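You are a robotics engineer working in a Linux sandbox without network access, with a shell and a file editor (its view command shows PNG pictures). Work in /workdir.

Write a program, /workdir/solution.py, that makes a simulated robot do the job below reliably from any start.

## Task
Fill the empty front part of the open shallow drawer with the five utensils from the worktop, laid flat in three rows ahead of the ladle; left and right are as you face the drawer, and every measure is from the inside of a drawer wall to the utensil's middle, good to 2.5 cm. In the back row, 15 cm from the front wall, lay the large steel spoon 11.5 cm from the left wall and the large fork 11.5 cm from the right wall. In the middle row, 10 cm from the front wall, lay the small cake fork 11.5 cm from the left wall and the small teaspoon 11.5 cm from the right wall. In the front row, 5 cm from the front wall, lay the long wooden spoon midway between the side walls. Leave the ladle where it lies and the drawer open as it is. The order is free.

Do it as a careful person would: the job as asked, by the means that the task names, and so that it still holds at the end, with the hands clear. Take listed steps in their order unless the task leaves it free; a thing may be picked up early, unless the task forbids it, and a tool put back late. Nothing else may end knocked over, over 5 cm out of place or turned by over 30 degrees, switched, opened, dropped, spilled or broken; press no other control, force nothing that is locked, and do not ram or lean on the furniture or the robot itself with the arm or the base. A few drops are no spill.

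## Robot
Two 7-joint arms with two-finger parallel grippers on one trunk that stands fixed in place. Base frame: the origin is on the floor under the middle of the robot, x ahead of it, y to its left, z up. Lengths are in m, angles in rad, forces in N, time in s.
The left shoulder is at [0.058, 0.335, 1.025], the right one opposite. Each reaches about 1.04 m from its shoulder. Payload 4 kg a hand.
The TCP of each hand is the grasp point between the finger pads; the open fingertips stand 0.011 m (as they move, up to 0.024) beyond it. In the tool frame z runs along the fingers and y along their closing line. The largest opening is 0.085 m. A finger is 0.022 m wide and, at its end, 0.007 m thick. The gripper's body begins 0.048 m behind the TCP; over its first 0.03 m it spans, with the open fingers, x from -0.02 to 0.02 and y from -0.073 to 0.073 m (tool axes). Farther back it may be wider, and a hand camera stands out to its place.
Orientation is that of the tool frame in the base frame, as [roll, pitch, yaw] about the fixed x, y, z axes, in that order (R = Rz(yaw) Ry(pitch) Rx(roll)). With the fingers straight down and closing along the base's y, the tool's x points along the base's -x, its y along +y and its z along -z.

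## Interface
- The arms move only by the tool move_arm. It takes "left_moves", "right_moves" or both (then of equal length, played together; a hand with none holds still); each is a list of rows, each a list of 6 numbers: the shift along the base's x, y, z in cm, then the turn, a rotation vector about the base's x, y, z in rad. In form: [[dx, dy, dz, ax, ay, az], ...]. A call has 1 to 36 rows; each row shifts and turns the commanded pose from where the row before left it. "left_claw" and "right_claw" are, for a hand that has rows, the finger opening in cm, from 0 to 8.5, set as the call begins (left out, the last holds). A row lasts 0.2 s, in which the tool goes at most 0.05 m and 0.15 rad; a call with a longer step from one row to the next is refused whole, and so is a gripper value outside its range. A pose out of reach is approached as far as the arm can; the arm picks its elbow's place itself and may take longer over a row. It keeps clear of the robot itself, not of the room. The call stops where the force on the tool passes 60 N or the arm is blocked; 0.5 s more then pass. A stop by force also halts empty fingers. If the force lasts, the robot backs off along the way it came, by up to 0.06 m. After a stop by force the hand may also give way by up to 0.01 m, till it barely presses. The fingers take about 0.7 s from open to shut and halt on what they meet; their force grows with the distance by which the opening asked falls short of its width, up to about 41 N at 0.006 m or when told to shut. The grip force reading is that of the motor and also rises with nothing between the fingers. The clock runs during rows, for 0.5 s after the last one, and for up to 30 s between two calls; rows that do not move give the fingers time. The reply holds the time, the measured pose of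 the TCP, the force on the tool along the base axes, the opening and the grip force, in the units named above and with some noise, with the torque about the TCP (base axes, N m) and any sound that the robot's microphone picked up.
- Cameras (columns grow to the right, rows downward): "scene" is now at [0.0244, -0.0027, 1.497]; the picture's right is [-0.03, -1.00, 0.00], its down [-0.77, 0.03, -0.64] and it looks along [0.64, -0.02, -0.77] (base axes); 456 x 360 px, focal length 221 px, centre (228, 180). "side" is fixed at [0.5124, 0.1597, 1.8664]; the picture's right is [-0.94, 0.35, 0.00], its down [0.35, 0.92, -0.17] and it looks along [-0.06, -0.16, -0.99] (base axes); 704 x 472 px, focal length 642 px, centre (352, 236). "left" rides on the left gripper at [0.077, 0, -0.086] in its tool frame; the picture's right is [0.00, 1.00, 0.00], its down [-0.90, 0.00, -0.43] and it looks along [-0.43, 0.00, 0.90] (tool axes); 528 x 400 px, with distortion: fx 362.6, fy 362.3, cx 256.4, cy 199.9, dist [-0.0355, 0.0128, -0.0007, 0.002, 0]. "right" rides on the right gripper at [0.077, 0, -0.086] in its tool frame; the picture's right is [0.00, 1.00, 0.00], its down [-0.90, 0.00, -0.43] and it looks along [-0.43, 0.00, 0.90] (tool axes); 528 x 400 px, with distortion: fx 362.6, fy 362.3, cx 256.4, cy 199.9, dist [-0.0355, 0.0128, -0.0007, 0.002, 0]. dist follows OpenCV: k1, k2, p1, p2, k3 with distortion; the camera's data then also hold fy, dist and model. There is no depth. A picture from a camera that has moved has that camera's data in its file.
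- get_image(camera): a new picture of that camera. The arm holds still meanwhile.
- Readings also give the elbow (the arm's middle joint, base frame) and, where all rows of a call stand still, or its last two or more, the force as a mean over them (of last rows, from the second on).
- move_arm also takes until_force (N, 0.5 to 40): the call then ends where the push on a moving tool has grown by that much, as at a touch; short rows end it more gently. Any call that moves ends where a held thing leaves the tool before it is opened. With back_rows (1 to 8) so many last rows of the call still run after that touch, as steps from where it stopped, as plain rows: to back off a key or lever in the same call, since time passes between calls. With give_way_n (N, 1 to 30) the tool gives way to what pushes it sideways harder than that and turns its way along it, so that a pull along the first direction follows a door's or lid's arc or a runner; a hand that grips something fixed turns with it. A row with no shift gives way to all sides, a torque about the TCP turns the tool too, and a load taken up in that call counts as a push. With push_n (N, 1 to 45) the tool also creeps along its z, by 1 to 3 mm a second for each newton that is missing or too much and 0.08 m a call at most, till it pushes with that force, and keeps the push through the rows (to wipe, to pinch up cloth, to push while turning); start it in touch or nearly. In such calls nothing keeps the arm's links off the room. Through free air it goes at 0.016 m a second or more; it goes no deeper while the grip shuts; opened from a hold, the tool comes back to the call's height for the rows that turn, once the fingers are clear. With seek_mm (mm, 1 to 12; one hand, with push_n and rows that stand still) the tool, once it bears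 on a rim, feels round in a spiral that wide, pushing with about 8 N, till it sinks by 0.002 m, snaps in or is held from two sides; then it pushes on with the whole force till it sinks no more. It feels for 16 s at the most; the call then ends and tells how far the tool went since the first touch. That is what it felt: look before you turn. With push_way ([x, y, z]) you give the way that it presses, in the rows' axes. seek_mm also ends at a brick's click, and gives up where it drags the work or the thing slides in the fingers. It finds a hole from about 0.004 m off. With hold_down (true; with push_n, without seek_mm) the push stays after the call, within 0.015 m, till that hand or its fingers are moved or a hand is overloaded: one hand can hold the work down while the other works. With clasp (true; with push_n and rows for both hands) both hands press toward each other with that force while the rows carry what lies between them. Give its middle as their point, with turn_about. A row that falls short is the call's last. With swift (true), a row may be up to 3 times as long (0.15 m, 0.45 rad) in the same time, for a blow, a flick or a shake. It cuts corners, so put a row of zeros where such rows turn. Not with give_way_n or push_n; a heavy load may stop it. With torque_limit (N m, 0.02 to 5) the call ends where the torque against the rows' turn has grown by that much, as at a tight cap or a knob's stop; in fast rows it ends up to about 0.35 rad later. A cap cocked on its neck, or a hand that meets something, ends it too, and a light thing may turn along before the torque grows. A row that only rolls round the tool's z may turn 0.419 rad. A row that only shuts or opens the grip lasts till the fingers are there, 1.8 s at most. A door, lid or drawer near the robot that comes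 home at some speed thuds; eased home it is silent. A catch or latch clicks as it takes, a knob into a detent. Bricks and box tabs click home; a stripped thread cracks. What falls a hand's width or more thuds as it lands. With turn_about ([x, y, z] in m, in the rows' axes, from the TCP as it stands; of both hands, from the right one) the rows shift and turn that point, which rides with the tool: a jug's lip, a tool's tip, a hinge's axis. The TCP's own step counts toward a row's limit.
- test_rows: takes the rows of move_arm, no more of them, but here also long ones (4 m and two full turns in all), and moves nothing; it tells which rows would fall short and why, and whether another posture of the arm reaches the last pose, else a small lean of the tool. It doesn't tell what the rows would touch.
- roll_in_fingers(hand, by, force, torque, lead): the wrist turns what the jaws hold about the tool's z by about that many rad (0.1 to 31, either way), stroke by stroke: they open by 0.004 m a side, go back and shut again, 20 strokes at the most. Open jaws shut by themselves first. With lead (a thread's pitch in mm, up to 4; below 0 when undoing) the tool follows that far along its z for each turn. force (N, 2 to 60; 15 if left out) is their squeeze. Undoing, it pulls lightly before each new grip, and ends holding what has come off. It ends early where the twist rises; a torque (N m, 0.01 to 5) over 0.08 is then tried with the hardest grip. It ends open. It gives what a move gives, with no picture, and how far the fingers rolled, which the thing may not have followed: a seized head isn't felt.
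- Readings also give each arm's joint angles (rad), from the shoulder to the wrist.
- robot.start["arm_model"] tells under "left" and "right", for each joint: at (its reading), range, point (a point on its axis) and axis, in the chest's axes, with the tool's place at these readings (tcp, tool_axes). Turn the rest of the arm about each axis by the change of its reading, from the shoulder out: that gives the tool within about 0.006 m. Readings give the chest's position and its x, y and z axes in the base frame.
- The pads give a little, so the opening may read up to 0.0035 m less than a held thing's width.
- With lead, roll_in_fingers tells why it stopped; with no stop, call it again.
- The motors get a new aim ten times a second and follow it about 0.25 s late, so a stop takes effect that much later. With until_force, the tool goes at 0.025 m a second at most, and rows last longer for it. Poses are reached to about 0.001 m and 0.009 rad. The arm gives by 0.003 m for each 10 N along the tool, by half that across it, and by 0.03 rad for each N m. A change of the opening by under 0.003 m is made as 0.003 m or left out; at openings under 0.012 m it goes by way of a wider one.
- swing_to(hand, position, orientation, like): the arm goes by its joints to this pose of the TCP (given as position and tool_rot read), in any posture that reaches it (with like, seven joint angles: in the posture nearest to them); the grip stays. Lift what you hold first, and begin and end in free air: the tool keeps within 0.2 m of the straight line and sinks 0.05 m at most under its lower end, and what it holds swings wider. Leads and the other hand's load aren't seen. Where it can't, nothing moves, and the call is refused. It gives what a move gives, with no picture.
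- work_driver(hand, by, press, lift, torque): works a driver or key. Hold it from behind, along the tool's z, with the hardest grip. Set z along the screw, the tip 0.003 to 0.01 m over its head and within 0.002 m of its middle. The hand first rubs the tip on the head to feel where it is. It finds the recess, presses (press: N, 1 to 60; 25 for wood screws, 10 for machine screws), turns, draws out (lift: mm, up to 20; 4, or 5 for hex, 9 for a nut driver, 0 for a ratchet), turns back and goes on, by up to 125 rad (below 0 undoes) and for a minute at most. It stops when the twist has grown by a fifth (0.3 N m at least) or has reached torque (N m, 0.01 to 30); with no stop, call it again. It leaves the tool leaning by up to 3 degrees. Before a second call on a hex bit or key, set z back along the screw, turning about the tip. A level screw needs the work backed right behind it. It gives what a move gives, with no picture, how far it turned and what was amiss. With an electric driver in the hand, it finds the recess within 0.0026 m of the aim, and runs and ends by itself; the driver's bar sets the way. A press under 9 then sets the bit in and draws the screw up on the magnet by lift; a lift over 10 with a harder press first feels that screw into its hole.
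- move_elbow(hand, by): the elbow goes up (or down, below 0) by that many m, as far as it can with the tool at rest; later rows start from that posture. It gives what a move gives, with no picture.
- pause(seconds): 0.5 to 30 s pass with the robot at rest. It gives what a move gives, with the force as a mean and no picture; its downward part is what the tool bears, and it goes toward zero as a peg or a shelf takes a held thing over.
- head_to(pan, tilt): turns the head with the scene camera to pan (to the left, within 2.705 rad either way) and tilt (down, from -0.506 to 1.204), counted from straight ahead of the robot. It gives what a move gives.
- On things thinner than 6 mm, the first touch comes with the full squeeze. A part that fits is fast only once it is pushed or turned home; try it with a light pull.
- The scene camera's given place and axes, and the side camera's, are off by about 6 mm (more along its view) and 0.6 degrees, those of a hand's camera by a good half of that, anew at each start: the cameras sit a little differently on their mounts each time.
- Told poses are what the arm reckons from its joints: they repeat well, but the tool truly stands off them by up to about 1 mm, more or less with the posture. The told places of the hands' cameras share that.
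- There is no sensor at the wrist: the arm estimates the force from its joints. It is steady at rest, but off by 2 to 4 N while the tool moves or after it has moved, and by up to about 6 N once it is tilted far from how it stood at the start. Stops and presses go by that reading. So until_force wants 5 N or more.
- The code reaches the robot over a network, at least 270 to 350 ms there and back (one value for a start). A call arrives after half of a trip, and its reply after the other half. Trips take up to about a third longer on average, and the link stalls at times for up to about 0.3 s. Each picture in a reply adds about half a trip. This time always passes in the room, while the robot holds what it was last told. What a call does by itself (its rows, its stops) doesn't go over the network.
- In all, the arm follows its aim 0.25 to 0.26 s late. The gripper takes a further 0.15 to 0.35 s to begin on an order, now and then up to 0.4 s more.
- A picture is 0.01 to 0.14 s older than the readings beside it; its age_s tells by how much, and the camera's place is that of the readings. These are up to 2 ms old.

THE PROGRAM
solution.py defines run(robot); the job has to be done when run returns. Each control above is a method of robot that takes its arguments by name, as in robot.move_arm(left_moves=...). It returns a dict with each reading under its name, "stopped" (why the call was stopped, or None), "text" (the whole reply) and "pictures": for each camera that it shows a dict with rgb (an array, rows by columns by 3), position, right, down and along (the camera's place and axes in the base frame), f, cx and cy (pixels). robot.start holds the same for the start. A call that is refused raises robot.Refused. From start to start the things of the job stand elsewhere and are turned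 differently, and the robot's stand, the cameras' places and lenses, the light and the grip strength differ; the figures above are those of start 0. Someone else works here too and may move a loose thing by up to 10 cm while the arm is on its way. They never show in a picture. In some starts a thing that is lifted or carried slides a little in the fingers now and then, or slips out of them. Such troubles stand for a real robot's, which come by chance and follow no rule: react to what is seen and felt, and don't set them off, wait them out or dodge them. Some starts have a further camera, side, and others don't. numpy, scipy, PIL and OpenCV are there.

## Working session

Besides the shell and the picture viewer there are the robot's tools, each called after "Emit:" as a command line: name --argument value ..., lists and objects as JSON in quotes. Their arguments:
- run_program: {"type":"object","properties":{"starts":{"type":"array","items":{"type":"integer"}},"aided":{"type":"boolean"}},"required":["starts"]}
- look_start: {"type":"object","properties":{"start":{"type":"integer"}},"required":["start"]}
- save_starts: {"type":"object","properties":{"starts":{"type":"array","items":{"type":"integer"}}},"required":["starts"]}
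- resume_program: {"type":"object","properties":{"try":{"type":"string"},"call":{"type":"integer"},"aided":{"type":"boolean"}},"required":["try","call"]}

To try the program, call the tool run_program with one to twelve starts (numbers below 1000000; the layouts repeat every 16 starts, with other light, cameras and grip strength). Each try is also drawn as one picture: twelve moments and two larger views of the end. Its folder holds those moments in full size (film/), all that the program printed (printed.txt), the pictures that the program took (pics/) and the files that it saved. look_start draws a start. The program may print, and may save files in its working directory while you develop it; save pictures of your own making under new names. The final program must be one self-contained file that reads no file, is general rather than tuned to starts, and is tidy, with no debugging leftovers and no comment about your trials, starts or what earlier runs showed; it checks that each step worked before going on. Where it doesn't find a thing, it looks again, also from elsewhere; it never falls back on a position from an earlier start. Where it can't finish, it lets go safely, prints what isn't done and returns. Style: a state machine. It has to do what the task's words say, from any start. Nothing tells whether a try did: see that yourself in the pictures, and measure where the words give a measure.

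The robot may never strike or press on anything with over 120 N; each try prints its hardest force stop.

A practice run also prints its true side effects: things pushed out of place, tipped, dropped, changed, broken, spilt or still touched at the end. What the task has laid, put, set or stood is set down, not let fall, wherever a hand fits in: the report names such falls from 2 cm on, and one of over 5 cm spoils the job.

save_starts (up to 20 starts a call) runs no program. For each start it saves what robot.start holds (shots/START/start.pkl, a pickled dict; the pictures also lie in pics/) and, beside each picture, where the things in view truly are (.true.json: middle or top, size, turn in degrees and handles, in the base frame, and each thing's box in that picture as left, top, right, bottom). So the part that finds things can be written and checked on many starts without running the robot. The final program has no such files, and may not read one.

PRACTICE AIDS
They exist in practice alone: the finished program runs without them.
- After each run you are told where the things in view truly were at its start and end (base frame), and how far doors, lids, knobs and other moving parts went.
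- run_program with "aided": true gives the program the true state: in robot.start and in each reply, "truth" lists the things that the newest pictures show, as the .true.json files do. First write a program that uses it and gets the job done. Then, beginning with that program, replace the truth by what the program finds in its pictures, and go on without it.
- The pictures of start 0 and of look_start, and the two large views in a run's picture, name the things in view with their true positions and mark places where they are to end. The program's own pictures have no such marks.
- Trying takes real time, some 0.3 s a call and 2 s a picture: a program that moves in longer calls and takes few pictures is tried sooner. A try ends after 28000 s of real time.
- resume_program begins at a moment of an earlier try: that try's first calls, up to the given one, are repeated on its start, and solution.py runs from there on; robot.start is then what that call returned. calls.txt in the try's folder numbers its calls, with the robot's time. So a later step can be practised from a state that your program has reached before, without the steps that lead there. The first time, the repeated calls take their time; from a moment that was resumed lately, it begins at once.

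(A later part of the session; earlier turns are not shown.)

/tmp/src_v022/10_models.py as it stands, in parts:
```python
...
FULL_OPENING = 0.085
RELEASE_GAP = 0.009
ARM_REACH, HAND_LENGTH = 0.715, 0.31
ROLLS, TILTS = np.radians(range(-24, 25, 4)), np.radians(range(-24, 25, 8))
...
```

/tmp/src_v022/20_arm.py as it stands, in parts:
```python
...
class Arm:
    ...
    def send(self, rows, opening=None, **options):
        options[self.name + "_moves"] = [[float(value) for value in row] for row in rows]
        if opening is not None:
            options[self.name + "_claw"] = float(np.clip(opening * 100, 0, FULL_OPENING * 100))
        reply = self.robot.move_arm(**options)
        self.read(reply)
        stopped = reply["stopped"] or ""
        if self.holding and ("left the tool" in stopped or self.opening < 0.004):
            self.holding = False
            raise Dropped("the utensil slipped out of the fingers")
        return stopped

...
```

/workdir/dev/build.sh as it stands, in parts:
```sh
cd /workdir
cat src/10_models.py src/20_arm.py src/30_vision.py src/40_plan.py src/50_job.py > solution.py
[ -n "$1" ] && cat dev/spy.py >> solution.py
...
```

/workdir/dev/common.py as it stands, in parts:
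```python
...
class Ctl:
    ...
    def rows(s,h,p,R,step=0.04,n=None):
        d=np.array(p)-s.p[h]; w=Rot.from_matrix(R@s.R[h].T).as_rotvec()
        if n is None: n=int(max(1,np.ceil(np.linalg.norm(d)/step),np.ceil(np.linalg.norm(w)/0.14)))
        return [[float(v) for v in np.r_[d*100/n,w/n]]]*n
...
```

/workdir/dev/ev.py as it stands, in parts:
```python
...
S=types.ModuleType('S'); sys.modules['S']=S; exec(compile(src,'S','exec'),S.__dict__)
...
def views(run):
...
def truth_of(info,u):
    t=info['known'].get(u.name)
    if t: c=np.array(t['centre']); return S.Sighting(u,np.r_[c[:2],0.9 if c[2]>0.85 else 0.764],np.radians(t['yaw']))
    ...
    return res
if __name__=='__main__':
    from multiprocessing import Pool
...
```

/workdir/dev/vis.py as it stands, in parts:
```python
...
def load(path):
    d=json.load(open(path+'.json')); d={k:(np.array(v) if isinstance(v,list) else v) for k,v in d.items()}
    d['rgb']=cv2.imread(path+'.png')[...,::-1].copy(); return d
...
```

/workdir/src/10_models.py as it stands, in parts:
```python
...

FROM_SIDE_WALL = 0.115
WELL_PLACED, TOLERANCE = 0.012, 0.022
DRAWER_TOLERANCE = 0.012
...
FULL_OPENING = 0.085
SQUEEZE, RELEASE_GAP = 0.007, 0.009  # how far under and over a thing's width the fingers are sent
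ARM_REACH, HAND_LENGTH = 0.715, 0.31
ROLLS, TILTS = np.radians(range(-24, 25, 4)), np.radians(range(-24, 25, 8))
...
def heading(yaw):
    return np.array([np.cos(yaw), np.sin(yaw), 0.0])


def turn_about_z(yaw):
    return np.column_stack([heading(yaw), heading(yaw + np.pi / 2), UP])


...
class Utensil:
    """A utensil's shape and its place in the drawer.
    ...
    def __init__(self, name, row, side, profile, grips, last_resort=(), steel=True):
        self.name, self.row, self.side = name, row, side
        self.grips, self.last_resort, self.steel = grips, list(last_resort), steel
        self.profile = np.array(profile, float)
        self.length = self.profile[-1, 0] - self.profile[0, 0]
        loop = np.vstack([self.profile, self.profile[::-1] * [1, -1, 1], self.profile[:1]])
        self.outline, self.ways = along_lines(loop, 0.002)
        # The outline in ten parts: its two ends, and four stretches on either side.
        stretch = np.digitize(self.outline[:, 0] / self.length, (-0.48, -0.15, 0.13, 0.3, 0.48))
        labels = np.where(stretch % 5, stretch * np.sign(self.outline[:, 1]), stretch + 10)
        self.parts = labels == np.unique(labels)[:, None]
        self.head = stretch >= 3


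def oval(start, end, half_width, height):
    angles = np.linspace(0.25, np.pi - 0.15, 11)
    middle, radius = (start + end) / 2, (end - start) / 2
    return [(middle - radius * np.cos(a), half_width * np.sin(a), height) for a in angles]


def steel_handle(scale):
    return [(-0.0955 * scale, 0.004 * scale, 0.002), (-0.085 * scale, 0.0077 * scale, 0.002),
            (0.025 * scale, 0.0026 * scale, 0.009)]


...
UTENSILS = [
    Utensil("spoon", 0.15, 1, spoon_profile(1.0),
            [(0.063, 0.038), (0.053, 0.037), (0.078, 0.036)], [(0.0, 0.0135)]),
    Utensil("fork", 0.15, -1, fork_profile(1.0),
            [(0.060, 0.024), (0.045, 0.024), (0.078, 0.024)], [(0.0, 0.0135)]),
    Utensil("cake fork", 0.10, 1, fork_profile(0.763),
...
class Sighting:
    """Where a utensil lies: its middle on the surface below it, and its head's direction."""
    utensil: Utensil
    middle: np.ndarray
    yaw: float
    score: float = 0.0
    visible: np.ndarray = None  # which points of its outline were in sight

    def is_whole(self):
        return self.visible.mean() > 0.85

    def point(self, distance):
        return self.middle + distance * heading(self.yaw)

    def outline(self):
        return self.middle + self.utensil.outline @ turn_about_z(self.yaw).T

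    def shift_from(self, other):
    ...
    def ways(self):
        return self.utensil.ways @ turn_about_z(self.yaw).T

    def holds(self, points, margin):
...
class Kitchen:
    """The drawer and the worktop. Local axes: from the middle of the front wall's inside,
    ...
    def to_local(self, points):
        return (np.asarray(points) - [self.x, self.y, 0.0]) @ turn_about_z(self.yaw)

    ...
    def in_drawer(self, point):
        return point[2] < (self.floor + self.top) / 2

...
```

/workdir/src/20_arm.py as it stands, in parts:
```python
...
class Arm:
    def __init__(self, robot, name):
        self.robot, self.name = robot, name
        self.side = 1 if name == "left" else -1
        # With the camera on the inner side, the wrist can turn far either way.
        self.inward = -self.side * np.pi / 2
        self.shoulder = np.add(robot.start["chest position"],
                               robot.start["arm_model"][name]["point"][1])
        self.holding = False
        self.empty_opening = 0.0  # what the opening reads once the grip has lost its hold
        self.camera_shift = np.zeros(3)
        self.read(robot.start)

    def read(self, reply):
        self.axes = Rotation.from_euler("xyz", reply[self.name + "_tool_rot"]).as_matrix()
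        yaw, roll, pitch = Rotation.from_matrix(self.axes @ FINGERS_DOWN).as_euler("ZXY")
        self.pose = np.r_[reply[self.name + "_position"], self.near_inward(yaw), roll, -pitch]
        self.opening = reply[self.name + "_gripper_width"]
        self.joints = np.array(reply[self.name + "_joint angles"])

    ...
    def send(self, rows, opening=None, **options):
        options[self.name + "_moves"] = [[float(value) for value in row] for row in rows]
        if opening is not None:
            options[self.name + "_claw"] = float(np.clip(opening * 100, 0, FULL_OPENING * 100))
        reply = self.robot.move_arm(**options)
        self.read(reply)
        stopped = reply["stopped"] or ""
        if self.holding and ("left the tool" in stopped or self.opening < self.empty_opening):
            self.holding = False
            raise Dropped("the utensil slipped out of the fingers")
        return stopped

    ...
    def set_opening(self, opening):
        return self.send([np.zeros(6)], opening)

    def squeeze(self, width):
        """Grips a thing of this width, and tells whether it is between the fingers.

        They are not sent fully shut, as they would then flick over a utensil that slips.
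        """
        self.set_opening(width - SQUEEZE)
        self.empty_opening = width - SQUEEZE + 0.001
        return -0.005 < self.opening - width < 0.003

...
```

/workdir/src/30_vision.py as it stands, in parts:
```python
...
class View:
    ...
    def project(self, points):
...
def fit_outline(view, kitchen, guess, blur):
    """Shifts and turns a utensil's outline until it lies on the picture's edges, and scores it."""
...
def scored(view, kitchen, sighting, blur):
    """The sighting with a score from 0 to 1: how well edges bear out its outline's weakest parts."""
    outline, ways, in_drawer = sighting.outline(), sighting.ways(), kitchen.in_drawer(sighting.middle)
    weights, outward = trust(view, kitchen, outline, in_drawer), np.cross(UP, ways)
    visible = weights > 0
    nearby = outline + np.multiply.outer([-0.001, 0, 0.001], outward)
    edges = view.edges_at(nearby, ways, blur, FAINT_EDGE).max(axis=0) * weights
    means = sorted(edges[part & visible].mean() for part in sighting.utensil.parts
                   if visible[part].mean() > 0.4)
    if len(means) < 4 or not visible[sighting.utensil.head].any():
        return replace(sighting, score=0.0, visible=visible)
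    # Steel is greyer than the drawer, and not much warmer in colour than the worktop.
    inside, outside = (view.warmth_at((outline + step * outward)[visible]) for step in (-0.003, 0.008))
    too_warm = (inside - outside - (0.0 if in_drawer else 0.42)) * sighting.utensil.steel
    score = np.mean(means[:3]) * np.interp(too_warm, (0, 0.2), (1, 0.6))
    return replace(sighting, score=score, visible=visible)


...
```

```bash
cd /workdir; python3 - <<'E'
def sub(path, old, new):
    s=open(path).read()
    assert s.count(old)==1,(path,old,s.count(old))
    open(path,'w').write(s.replace(old,new))
M='src/10_models.py';A='src/20_arm.py';V='src/30_vision.py';P='src/40_plan.py';J='src/50_job.py'
sub(M,'''SQUEEZE, RELEASE_GAP = 0.007, 0.009  # how far under and over a thing's width the fingers are sent
''','''RELEASE_GAP = 0.009
''')
sub(A,'''        self.empty_opening = 0.0  # what the opening reads once the grip has lost its hold
''','')
sub(A,'''self.opening < self.empty_opening):''','''self.opening < 0.004):''')
sub(A,'''        """Grips a thing of this width, and tells whether it is between the fingers.

        They are not sent fully shut, as they would then flick over a utensil that slips.
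        """
        self.set_opening(width - SQUEEZE)
        self.empty_opening = width - SQUEEZE + 0.001
''','''        """Shuts the fingers, and tells whether they have met a thing of this width."""
        self.set_opening(0.0)
''')
E
sh dev/build.sh
cat > dev/facedown.py <<'E'
"""collects logged views that show a face-down steel utensil, with the truth"""
import sys,glob,pickle,numpy as np
sys.path.insert(0,'/workdir/dev')
from ev import *
out=[]
for d in sorted(glob.glob('/workdir/runs/0*/log.pkl')):
    run=d.split('/')[-2]
    if int(run[:3])<12: continue
    L=pickle.load(open(d,'rb')); seen={}
    for i,(tag,cam,p,info) in enumerate(L):
        for t in info.get('truth') or []:
            if t['name'] in('spoon','fork','cake fork','teaspoon') and t.get('tilt',0)>100: seen.setdefault((t['name'],t['tilt'],round(t['centre'][2],3)),[]).append(i)
    if seen: print(run,{k:(v[0],len(v)) for k,v in seen.items()})
E
python3 dev/facedown.py | cut -c1-260
python3 - <<'E'
import sys,numpy as np,cv2
sys.path.insert(0,'/workdir/dev')
from ev import *
V=views('024_start201'); u=S.UTENSILS[2]; tiles=[]
for i,tag,cam,v,info in V:
    t=[t for t in info.get('truth') or [] if t['name']=='cake fork' and t['tilt']>100]
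    if t and cam!='scene' and len(tiles)<8:
        K=S.Kitchen(**info['kitchen']); s=truth_of(info,u); f=S.fit_outline(v,K,s,1.0)
        if not f.is_whole(): continue
        c=v.project(s.middle[None])[0].astype(int); im=cv2.copyMakeBorder(v.rgb,100,100,100,100,0)[c[1]:c[1]+200,c[0]+40:c[0]+160]
        tiles.append(cv2.resize(im,None,fx=1.3,fy=1.3)[...,::-1]); print(i,tag,round(f.score,2),t[0]['tilt'],K.to_local(s.middle).round(3),round(K.edge,3))
cv2.imwrite('/workdir/dev/a.png',np.hstack(tiles))
E
```

```text
013_start21 {('cake fork', 135, 0.768): (102, 117)}
020_start16 {('spoon', 177, 0.768): (36, 26), ('teaspoon', 175, 0.768): (36, 26)}
021_start1 {('cake fork', 135, 0.768): (17, 87), ('teaspoon', 175, 0.768): (39, 65)}
021_start11 {('fork', 177, 0.768): (19, 111), ('cake fork', 135, 0.768): (27, 103)}
021_start4 {('spoon', 177, 0.768): (15, 96)}
021_start6 {('teaspoon', 175, 0.904): (19, 8), ('teaspoon', 175, 0.768): (27, 12)}
024_start201 {('cake fork', 135, 0.904): (15, 48), ('cake fork', 167, 0.904): (38, 93)}
024_start206 {('cake fork', 148, 0.768): (14, 17), ('cake fork', 176, 0.768): (31, 16)}
024_start209 {('spoon', 177, 0.768): (9, 25)}
16 search:cake fork 0.3 135 [ 0.269 -0.087  0.9  ] 0.223
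17 search:cake fork 0.27 135 [ 0.269 -0.087  0.9  ] 0.223
18 search:cake fork 0.17 135 [ 0.269 -0.087  0.9  ] 0.223
21 search:cake fork 0.32 135 [ 0.269 -0.087  0.9  ] 0.223
33 approach:teaspoon 0.13 135 [ 0.269 -0.087  0.9  ] 0.223
38 check:wooden spoon 0.34 167 [ 0.264 -0.085  0.9  ] 0.223
39 approach:cake fork 0.31 167 [ 0.264 -0.085  0.9  ] 0.223
40 search:cake fork 0.25 167 [ 0.264 -0.085  0.9  ] 0.223
```

View /workdir/dev/a.png

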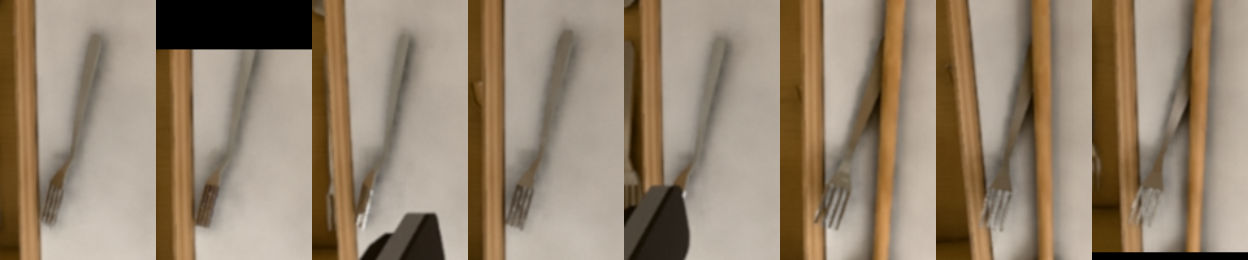

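```bash
cd /workdir; python3 - <<'E'
def sub(path, old, new):
    s=open(path).read()
    assert s.count(old)==1,(path,old,s.count(old))
    open(path,'w').write(s.replace(old,new))
M='src/10_models.py';A='src/20_arm.py';V='src/30_vision.py';P='src/40_plan.py';J='src/50_job.py'
sub(M,'''        self.head = stretch >= 3

''','''        self.head = stretch >= 3

    @lru_cache(maxsize=None)
    def shape(self, roll):
        """The outline and its directions when the utensil lies rolled over on its handle."""
        if roll == FACE_UP:
            return self.outline, self.ways
        length, _, rise = self.profile[2] - self.profile[1]
        turn = Rotation.from_euler("yx", [rise / length, roll]).as_matrix()
        outline = self.outline @ turn.T
        return outline - [0, outline[:, 1].mean(), outline[:, 2].min() - 0.001], self.ways @ turn.T

''')
sub(M,'''FROM_SIDE_WALL = 0.115
''','''FACE_UP, FACE_DOWN, ON_ITS_SIDE = 0.0, np.pi, 0.75 * np.pi  # a utensil's roll about its handle
FROM_SIDE_WALL = 0.115
''')
sub(M,'''    visible: np.ndarray = None  # which points of its outline were in sight
''','''    roll: float = FACE_UP
    visible: np.ndarray = None  # which points of its outline were in sight
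''')
sub(M,'''        return self.middle + self.utensil.outline @ turn_about_z(self.yaw).T
''','''        return self.middle + self.utensil.shape(self.roll)[0] @ turn_about_z(self.yaw).T
''')
sub(M,'''        return self.utensil.ways @ turn_about_z(self.yaw).T
''','''        return self.utensil.shape(self.roll)[1] @ turn_about_z(self.yaw).T
''')
E
sh dev/build.sh
cat > dev/rolltest.py <<'E'
import sys,glob,pickle,numpy as np
sys.path.insert(0,'/workdir/dev')
from ev import *
from dataclasses import replace
from multiprocessing import Pool
def work(run):
    res=[]; V=views(run); K0=next(o[4]['kitchen'] for o in V if o[4]['kitchen']); count={}
    for i,tag,cam,v,info in V:
        if cam=='scene' or v.opening<0.08: continue
        K=S.Kitchen(**(info['kitchen'] or K0))
        for t in info.get('truth') or []:
            u=next((u for u in S.UTENSILS[:4] if u.name==t['name']),None)
            if not u: continue
            s=truth_of(info,u); s=replace(s,middle=np.r_[s.middle[:2],K.floor if K.in_drawer(s.middle) else K.top])
            if S.scored(v,K,s,1.0).visible.mean()<0.85: continue
            key=(u.name,t['tilt']>100); count[key]=count.get(key,0)+1
            if count[key]>(40 if t['tilt']>100 else 14): continue
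            d=v.position-s.middle; ob=np.degrees(np.arctan2(abs(d@S.heading(s.yaw+np.pi/2)),d[2]))
            rolls=[0,np.pi]+([.75*np.pi,-.75*np.pi] if u.name=='cake fork' else [])
            res.append((run,i,u.name,t['tilt'],K.in_drawer(s.middle),ob,[S.fit_outline(v,K,replace(s,roll=r),1.0).score for r in rolls]))
    return res
if __name__=='__main__':
    with Pool(2) as P: R=sum(P.map(work,sys.argv[1:],1),[])
    pickle.dump(R,open('/workdir/dev/roll.pkl','wb'))
    for name in('spoon','fork','cake fork','teaspoon'):
        for lab,lo,hi in(('up',0,30),('down',160,181),('side',100,160)):
            for a,b in((0,10),(10,18),(18,26),(26,60)):
                X=np.array([r[6] for r in R if r[2]==name and lo<=r[3]<hi and a<=r[5]<b])
                if len(X): print(f'{name:9s} {lab:4s} ob{a}-{b} n={len(X):3d} up {X[:,0].mean():.2f} down {X[:,1].mean():.2f} diff pct',np.percentile(X[:,0]-X[:,1],[0,10,50,90,100]).round(2),('side %.2f'%X[:,2:].max(1).mean()+str(np.percentile(X[:,2:].max(1)-X[:,:2].max(1),[0,50,100]).round(2))) if X.shape[1]>2 else '')
E
time python3 dev/rolltest.py 020_start16 021_start1 021_start11 021_start4 021_start6 024_start201 024_start206 024_start209
```

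```text
spoon     up   ob0-10 n= 55 up 0.77 down 0.55 diff pct [-0.06 -0.01  0.34  0.37  0.43] 
spoon     up   ob10-18 n= 10 up 0.79 down 0.51 diff pct [0.01 0.06 0.34 0.37 0.37] 
spoon     up   ob18-26 n= 12 up 0.85 down 0.47 diff pct [0.23 0.32 0.4  0.42 0.44] 
spoon     up   ob26-60 n=  4 up 0.59 down 0.48 diff pct [0.03 0.04 0.11 0.16 0.16] 
spoon     down ob0-10 n= 43 up 0.73 down 0.44 diff pct [0.16 0.23 0.31 0.34 0.37] 
spoon     down ob10-18 n=  7 up 0.62 down 0.41 diff pct [0.1  0.15 0.2  0.26 0.28] 
spoon     down ob18-26 n=  3 up 0.60 down 0.40 diff pct [0.19 0.19 0.2  0.2  0.2 ] 
fork      up   ob0-10 n= 63 up 0.61 down 0.39 diff pct [-0.08  0.02  0.28  0.33  0.41] 
fork      up   ob10-18 n= 29 up 0.65 down 0.32 diff pct [0.   0.16 0.36 0.45 0.5 ] 
fork      up   ob18-26 n=  9 up 0.75 down 0.30 diff pct [0.33 0.35 0.46 0.57 0.57] 
fork      down ob0-10 n= 25 up 0.47 down 0.28 diff pct [-0.01  0.11  0.17  0.33  0.39] 
fork      down ob10-18 n=  8 up 0.49 down 0.31 diff pct [0.12 0.13 0.17 0.24 0.25] 
fork      down ob18-26 n=  7 up 0.43 down 0.41 diff pct [-0.11 -0.06  0.05  0.09  0.09] 
cake fork up   ob0-10 n= 45 up 0.55 down 0.40 diff pct [-0.07  0.04  0.15  0.25  0.37] side 0.23[-0.53 -0.32 -0.16]
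cake fork up   ob10-18 n=  5 up 0.60 down 0.32 diff pct [0.05 0.1  0.39 0.4  0.41] side 0.39[-0.34 -0.2  -0.13]
cake fork up   ob18-26 n=  4 up 0.59 down 0.11 diff pct [0.46 0.46 0.47 0.49 0.49] side 0.34[-0.29 -0.26 -0.18]
cake fork up   ob26-60 n=  9 up 0.55 down 0.16 diff pct [0.21 0.21 0.43 0.51 0.55] side 0.24[-0.41 -0.39 -0.09]
cake fork down ob0-10 n= 25 up 0.31 down 0.30 diff pct [-0.11 -0.04 -0.    0.08  0.2 ] side 0.22[-0.43 -0.08  0.08]
cake fork down ob10-18 n=  2 up 0.17 down 0.25 diff pct [-0.09 -0.09 -0.08 -0.07 -0.07] side 0.12[-0.14 -0.13 -0.12]
cake fork down ob18-26 n=  5 up 0.16 down 0.14 diff pct [-0.09 -0.07  0.06  0.09  0.11] side 0.22[-0.1   0.06  0.12]
cake fork down ob26-60 n=  4 up 0.16 down 0.24 diff pct [-0.14 -0.12 -0.06 -0.06 -0.05] side 0.19[-0.14 -0.05  0.04]
cake fork side ob0-10 n= 38 up 0.20 down 0.22 diff pct [-0.19 -0.14 -0.03  0.11  0.28] side 0.32[-0.32  0.1   0.39]
cake fork side ob10-18 n= 20 up 0.22 down 0.23 diff pct [-0.14 -0.07 -0.02  0.03  0.36] side 0.28[-0.33  0.02  0.29]
cake fork side ob18-26 n=  9 up 0.15 down 0.19 diff pct [-0.18 -0.13 -0.09  0.08  0.32] side 0.31[-0.23  0.08  0.25]
cake fork side ob26-60 n=  7 up 0.40 down 0.22 diff pct [-0.16 -0.14  0.3   0.47  0.51] side 0.30[-0.37 -0.23  0.1 ]
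teaspoon  up   ob0-10 n= 62 up 0.56 down 0.45 diff pct [-0.1  -0.05  0.06  0.31  0.34] 
teaspoon  up   ob10-18 n= 17 up 0.48 down 0.44 diff pct [-0.08 -0.05  0.02  0.1   0.34] 
teaspoon  up   ob18-26 n=  7 up 0.59 down 0.31 diff pct [0.09 0.2  0.32 0.34 0.35] 
teaspoon  up   ob26-60 n=  1 up 0.57 down 0.24 diff pct [0.33 0.33 0.33 0.33 0.33] 
teaspoon  down ob0-10 n= 32 up 0.70 down 0.43 diff pct [0.   0.16 0.29 0.34 0.35] 
teaspoon  down ob10-18 n=  3 up 0.72 down 0.43 diff pct [0.26 0.26 0.29 0.31 0.31] 
teaspoon  down ob18-26 n=  9 up 0.52 down 0.33 diff pct [0.1  0.11 0.2  0.25 0.27] 
teaspoon  down ob26-60 n=  1 up 0.30 down 0.39 diff pct [-0.09 -0.09 -0.09 -0.09 -0.09] 
real	0m21.413s
user	0m38.172s
sys	0m3.206s
```

```bash
cd /workdir; python3 - <<'E'
s=open('src/10_models.py').read()
s=s.replace("outline[:, 2].min() - 0.001], self.ways @ turn.T","outline[:, 2].min() - 0.001], -self.ways @ turn.T")
open('src/10_models.py','w').write(s)
E
python3 dev/rolltest.py 020_start16 021_start1 021_start11 021_start4 021_start6 024_start201 024_start206 024_start209
```

```text
spoon     up   ob0-10 n= 55 up 0.77 down 0.76 diff pct [-0.06 -0.01  0.    0.04  0.15] 
spoon     up   ob10-18 n= 10 up 0.79 down 0.77 diff pct [-0.01 -0.    0.01  0.06  0.06] 
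spoon     up   ob18-26 n= 12 up 0.85 down 0.78 diff pct [-0.04  0.    0.08  0.11  0.14] 
spoon     up   ob26-60 n=  4 up 0.59 down 0.48 diff pct [0.03 0.04 0.11 0.16 0.16] 
spoon     down ob0-10 n= 43 up 0.73 down 0.73 diff pct [-0.08 -0.05  0.    0.03  0.04] 
spoon     down ob10-18 n=  7 up 0.62 down 0.69 diff pct [-0.21 -0.16 -0.05 -0.    0.  ] 
spoon     down ob18-26 n=  3 up 0.60 down 0.67 diff pct [-0.1  -0.09 -0.07 -0.05 -0.04] 
fork      up   ob0-10 n= 63 up 0.61 down 0.53 diff pct [-0.08  0.    0.07  0.18  0.32] 
fork      up   ob10-18 n= 29 up 0.65 down 0.45 diff pct [-0.09  0.05  0.19  0.35  0.45] 
fork      up   ob18-26 n=  9 up 0.75 down 0.49 diff pct [0.08 0.13 0.27 0.4  0.48] 
fork      down ob0-10 n= 25 up 0.47 down 0.46 diff pct [-0.29 -0.1  -0.02  0.17  0.24] 
fork      down ob10-18 n=  8 up 0.49 down 0.51 diff pct [-0.16 -0.14 -0.    0.06  0.06] 
fork      down ob18-26 n=  7 up 0.43 down 0.68 diff pct [-0.37 -0.36 -0.22 -0.15 -0.13] 
cake fork up   ob0-10 n= 45 up 0.55 down 0.50 diff pct [-0.07 -0.02  0.04  0.13  0.37] side 0.28[-0.52 -0.27 -0.07]
cake fork up   ob10-18 n=  5 up 0.60 down 0.32 diff pct [0.05 0.1  0.37 0.39 0.39] side 0.42[-0.34 -0.13 -0.07]
cake fork up   ob18-26 n=  4 up 0.59 down 0.19 diff pct [0.37 0.38 0.4  0.41 0.42] side 0.56[-0.09 -0.04  0.08]
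cake fork up   ob26-60 n=  9 up 0.55 down 0.16 diff pct [0.21 0.21 0.43 0.5  0.55] side 0.24[-0.41 -0.34 -0.09]
cake fork down ob0-10 n= 25 up 0.31 down 0.33 diff pct [-0.2  -0.09 -0.01  0.02  0.05] side 0.23[-0.4  -0.08  0.08]
cake fork down ob10-18 n=  2 up 0.17 down 0.25 diff pct [-0.09 -0.09 -0.08 -0.07 -0.07] side 0.12[-0.14 -0.13 -0.12]
cake fork down ob18-26 n=  5 up 0.16 down 0.14 diff pct [-0.09 -0.07  0.06  0.09  0.11] side 0.22[-0.1   0.06  0.12]
cake fork down ob26-60 n=  4 up 0.16 down 0.35 diff pct [-0.38 -0.35 -0.18 -0.06 -0.05] side 0.24[-0.3  -0.11  0.04]
cake fork side ob0-10 n= 38 up 0.20 down 0.19 diff pct [-0.14 -0.05 -0.    0.09  0.19] side 0.24[-0.27  0.04  0.34]
cake fork side ob10-18 n= 20 up 0.22 down 0.21 diff pct [-0.09 -0.09  0.01  0.06  0.34] side 0.27[-0.29  0.03  0.29]
cake fork side ob18-26 n=  9 up 0.15 down 0.17 diff pct [-0.11 -0.1  -0.05  0.06  0.2 ] side 0.28[-0.23  0.08  0.25]
cake fork side ob26-60 n=  7 up 0.40 down 0.26 diff pct [-0.12 -0.08  0.09  0.38  0.41] side 0.35[-0.37  0.02  0.06]
teaspoon  up   ob0-10 n= 62 up 0.56 down 0.54 diff pct [-0.1  -0.05  0.    0.1   0.26] 
teaspoon  up   ob10-18 n= 17 up 0.48 down 0.46 diff pct [-0.15 -0.07  0.02  0.1   0.12] 
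teaspoon  up   ob18-26 n=  7 up 0.59 down 0.48 diff pct [0.06 0.06 0.11 0.14 0.15] 
teaspoon  up   ob26-60 n=  1 up 0.57 down 0.40 diff pct [0.18 0.18 0.18 0.18 0.18] 
teaspoon  down ob0-10 n= 32 up 0.70 down 0.68 diff pct [-0.02 -0.01  0.01  0.05  0.09] 
teaspoon  down ob10-18 n=  3 up 0.72 down 0.72 diff pct [-0.01 -0.01 -0.    0.01  0.01] 
teaspoon  down ob18-26 n=  9 up 0.52 down 0.55 diff pct [-0.13 -0.09 -0.01  0.01  0.02] 
teaspoon  down ob26-60 n=  1 up 0.30 down 0.39 diff pct [-0.09 -0.09 -0.09 -0.09 -0.09] 
```

```bash
cd /workdir; cat > dev/sidetest.py <<'E'
import sys,glob,pickle,numpy as np,cv2
sys.path.insert(0,'/workdir/dev')
from ev import *
from dataclasses import replace
u=S.UTENSILS[2]; tiles=[]
for run in ['021_start1','021_start11','024_start201','024_start206']:
    V=views(run); n=0; rows=[]
    for i,tag,cam,v,info in V:
        t=[t for t in info.get('truth') or [] if t['name']=='cake fork' and 100<t['tilt']<160]
        if not t or cam=='scene' or v.opening<0.08: continue
        K=S.Kitchen(**info['kitchen']); s=truth_of(info,u); s=replace(s,middle=np.r_[s.middle[:2],K.floor if K.in_drawer(s.middle) else K.top])
        if S.scored(v,K,s,1.0).visible.mean()<0.85: continue
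        n+=1
        if n>10: break
        F=[max((S.fit_outline(v,K,S.fit_outline(v,K,replace(s,roll=sg*np.radians(r)),1.0),1.0) for sg in(1,-1)),key=lambda f:f.score) for r in(0,110,125,135,145,155)]
        rows.append([f.score for f in F])
        if n in(1,4):
            f=F[3]; c=v.project(s.middle[None])[0].astype(int); im=cv2.copyMakeBorder(v.rgb,100,100,100,100,0)[c[1]+10:c[1]+190,c[0]+55:c[0]+145]
            im=cv2.resize((255*(im/255.)**0.7).astype(np.uint8),None,fx=2,fy=2)[...,::-1].copy()
            for p in v.project(f.outline())[::3]: cv2.circle(im,tuple(((p-c+[45,90])*2).astype(int)),0,(0,0,255),-1)
            tiles.append(im)
    print(run,K.to_local(s.middle).round(3),len(rows),'mean',np.mean(rows,0).round(2),'max',np.max(rows,0).round(2))
cv2.imwrite('/workdir/dev/a.png',np.hstack(tiles))
E
python3 dev/sidetest.py
```

```text
021_start1 [ 0.212 -0.008  0.762] 10 mean [0.22 0.35 0.33 0.26 0.34 0.32] max [0.33 0.68 0.4  0.33 0.54 0.48]
021_start11 [ 0.091 -0.017  0.768] 10 mean [0.11 0.22 0.22 0.21 0.21 0.18] max [0.18 0.34 0.33 0.3  0.3  0.25]
024_start201 [ 0.261 -0.084  0.901] 10 mean [0.21 0.29 0.3  0.4  0.41 0.35] max [0.38 0.47 0.48 0.58 0.58 0.48]
024_start206 [ 0.173 -0.012  0.765] 5 mean [0.31 0.22 0.18 0.14 0.21 0.35] max [0.41 0.32 0.25 0.3  0.34 0.39]
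```

View /workdir/dev/a.png

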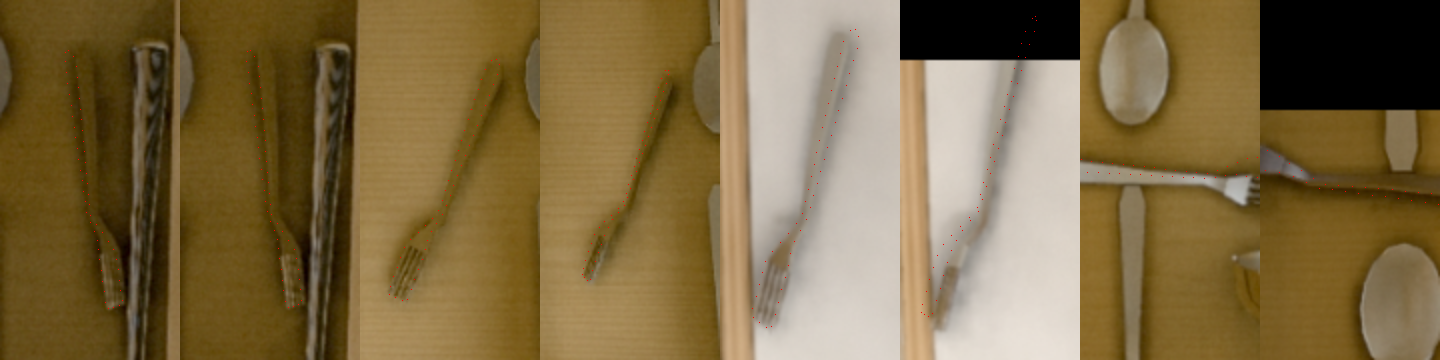

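```bash
cd /workdir; python3 - <<'E'
s=open('src/30_vision.py').read()
old='''    too_warm = (inside - outside - (0.0 if in_drawer else 0.42)) * sighting.utensil.steel
'''
new='''    grey = sighting.utensil.steel and sighting.lies_flat()
    too_warm = (inside - outside - (0.0 if in_drawer else 0.42)) * grey
'''
assert old in s
s=s.replace(old,new).replace("# Steel is greyer than the drawer,","# Flat steel is greyer than the drawer,")
open('src/30_vision.py','w').write(s)
s=open('src/10_models.py').read()
s=s.replace('''    def point(self, distance):
''','''    def lies_flat(self):
        return self.roll in (FACE_UP, FACE_DOWN)

    def point(self, distance):
''')
open('src/10_models.py','w').write(s)
E
cat > dev/sidetest2.py <<'E'
import sys,glob,pickle,numpy as np,cv2,itertools
sys.path.insert(0,'/workdir/dev')
from ev import *
from dataclasses import replace
u=S.UTENSILS[2]; cases=[]
for run in ['021_start1','021_start11','024_start201']:
    V=views(run); n=0
    for i,tag,cam,v,info in V:
        t=[t for t in info.get('truth') or [] if t['name']=='cake fork' and 100<t['tilt']<160]
        if not t or cam=='scene' or v.opening<0.08: continue
        K=S.Kitchen(**info['kitchen']); s=truth_of(info,u); s=replace(s,middle=np.r_[s.middle[:2],K.floor if K.in_drawer(s.middle) else K.top])
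        if S.scored(v,K,s,1.0).visible.mean()<0.85: continue
        n+=1
        if n<=8: cases.append((run,v,K,s))
base=S.Utensil.shape.__wrapped__
for th,r,bend in itertools.product((0,0.0007,0.0014),(125,135,145),(1.0,1.3)):
    def shape(self,roll):
        o=self.outline*[1,1,bend]
        length,_,rise=self.profile[2]-self.profile[1]
        turn=S.Rotation.from_euler('yx',[bend*rise/length,roll]).as_matrix()
        o=o@turn.T; w=-self.ways@turn.T
        o=o+th*np.cross(S.UP,w)
        return o-[0,o[:,1].mean(),o[:,2].min()-0.001],w
    S.Utensil.shape=shape
    sc={}
    for run,v,K,s in cases: sc.setdefault(run,[]).append(max(S.fit_outline(v,K,S.fit_outline(v,K,replace(s,roll=sg*np.radians(r)),1.0),1.0).score for sg in(1,-1)))
    print(th,r,bend,[f'{np.mean(x):.2f}/{np.max(x):.2f}' for x in sc.values()])
E
python3 dev/sidetest2.py
```

```text
0 125 1.0 ['0.35/0.40', '0.37/0.51', '0.30/0.48']
0 125 1.3 ['0.29/0.36', '0.41/0.54', '0.31/0.54']
0 135 1.0 ['0.28/0.34', '0.33/0.47', '0.39/0.58']
0 135 1.3 ['0.34/0.41', '0.30/0.49', '0.36/0.56']
0 145 1.0 ['0.39/0.54', '0.35/0.45', '0.42/0.58']
0 145 1.3 ['0.33/0.50', '0.27/0.37', '0.40/0.55']
0.0007 125 1.0 ['0.31/0.38', '0.33/0.41', '0.36/0.59']
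0.0007 125 1.3 ['0.34/0.52', '0.36/0.46', '0.32/0.57']
0.0007 135 1.0 ['0.36/0.58', '0.32/0.45', '0.41/0.52']
0.0007 135 1.3 ['0.38/0.49', '0.32/0.46', '0.30/0.47']
0.0007 145 1.0 ['0.40/0.54', '0.29/0.39', '0.30/0.40']
0.0007 145 1.3 ['0.33/0.40', '0.33/0.44', '0.29/0.39']
0.0014 125 1.0 ['0.35/0.50', '0.34/0.44', '0.38/0.49']
0.0014 125 1.3 ['0.32/0.51', '0.33/0.45', '0.33/0.52']
0.0014 135 1.0 ['0.39/0.45', '0.31/0.45', '0.30/0.36']
0.0014 135 1.3 ['0.34/0.45', '0.35/0.49', '0.28/0.38']
0.0014 145 1.0 ['0.39/0.46', '0.31/0.41', '0.26/0.42']
0.0014 145 1.3 ['0.39/0.48', '0.30/0.44', '0.26/0.44']
```

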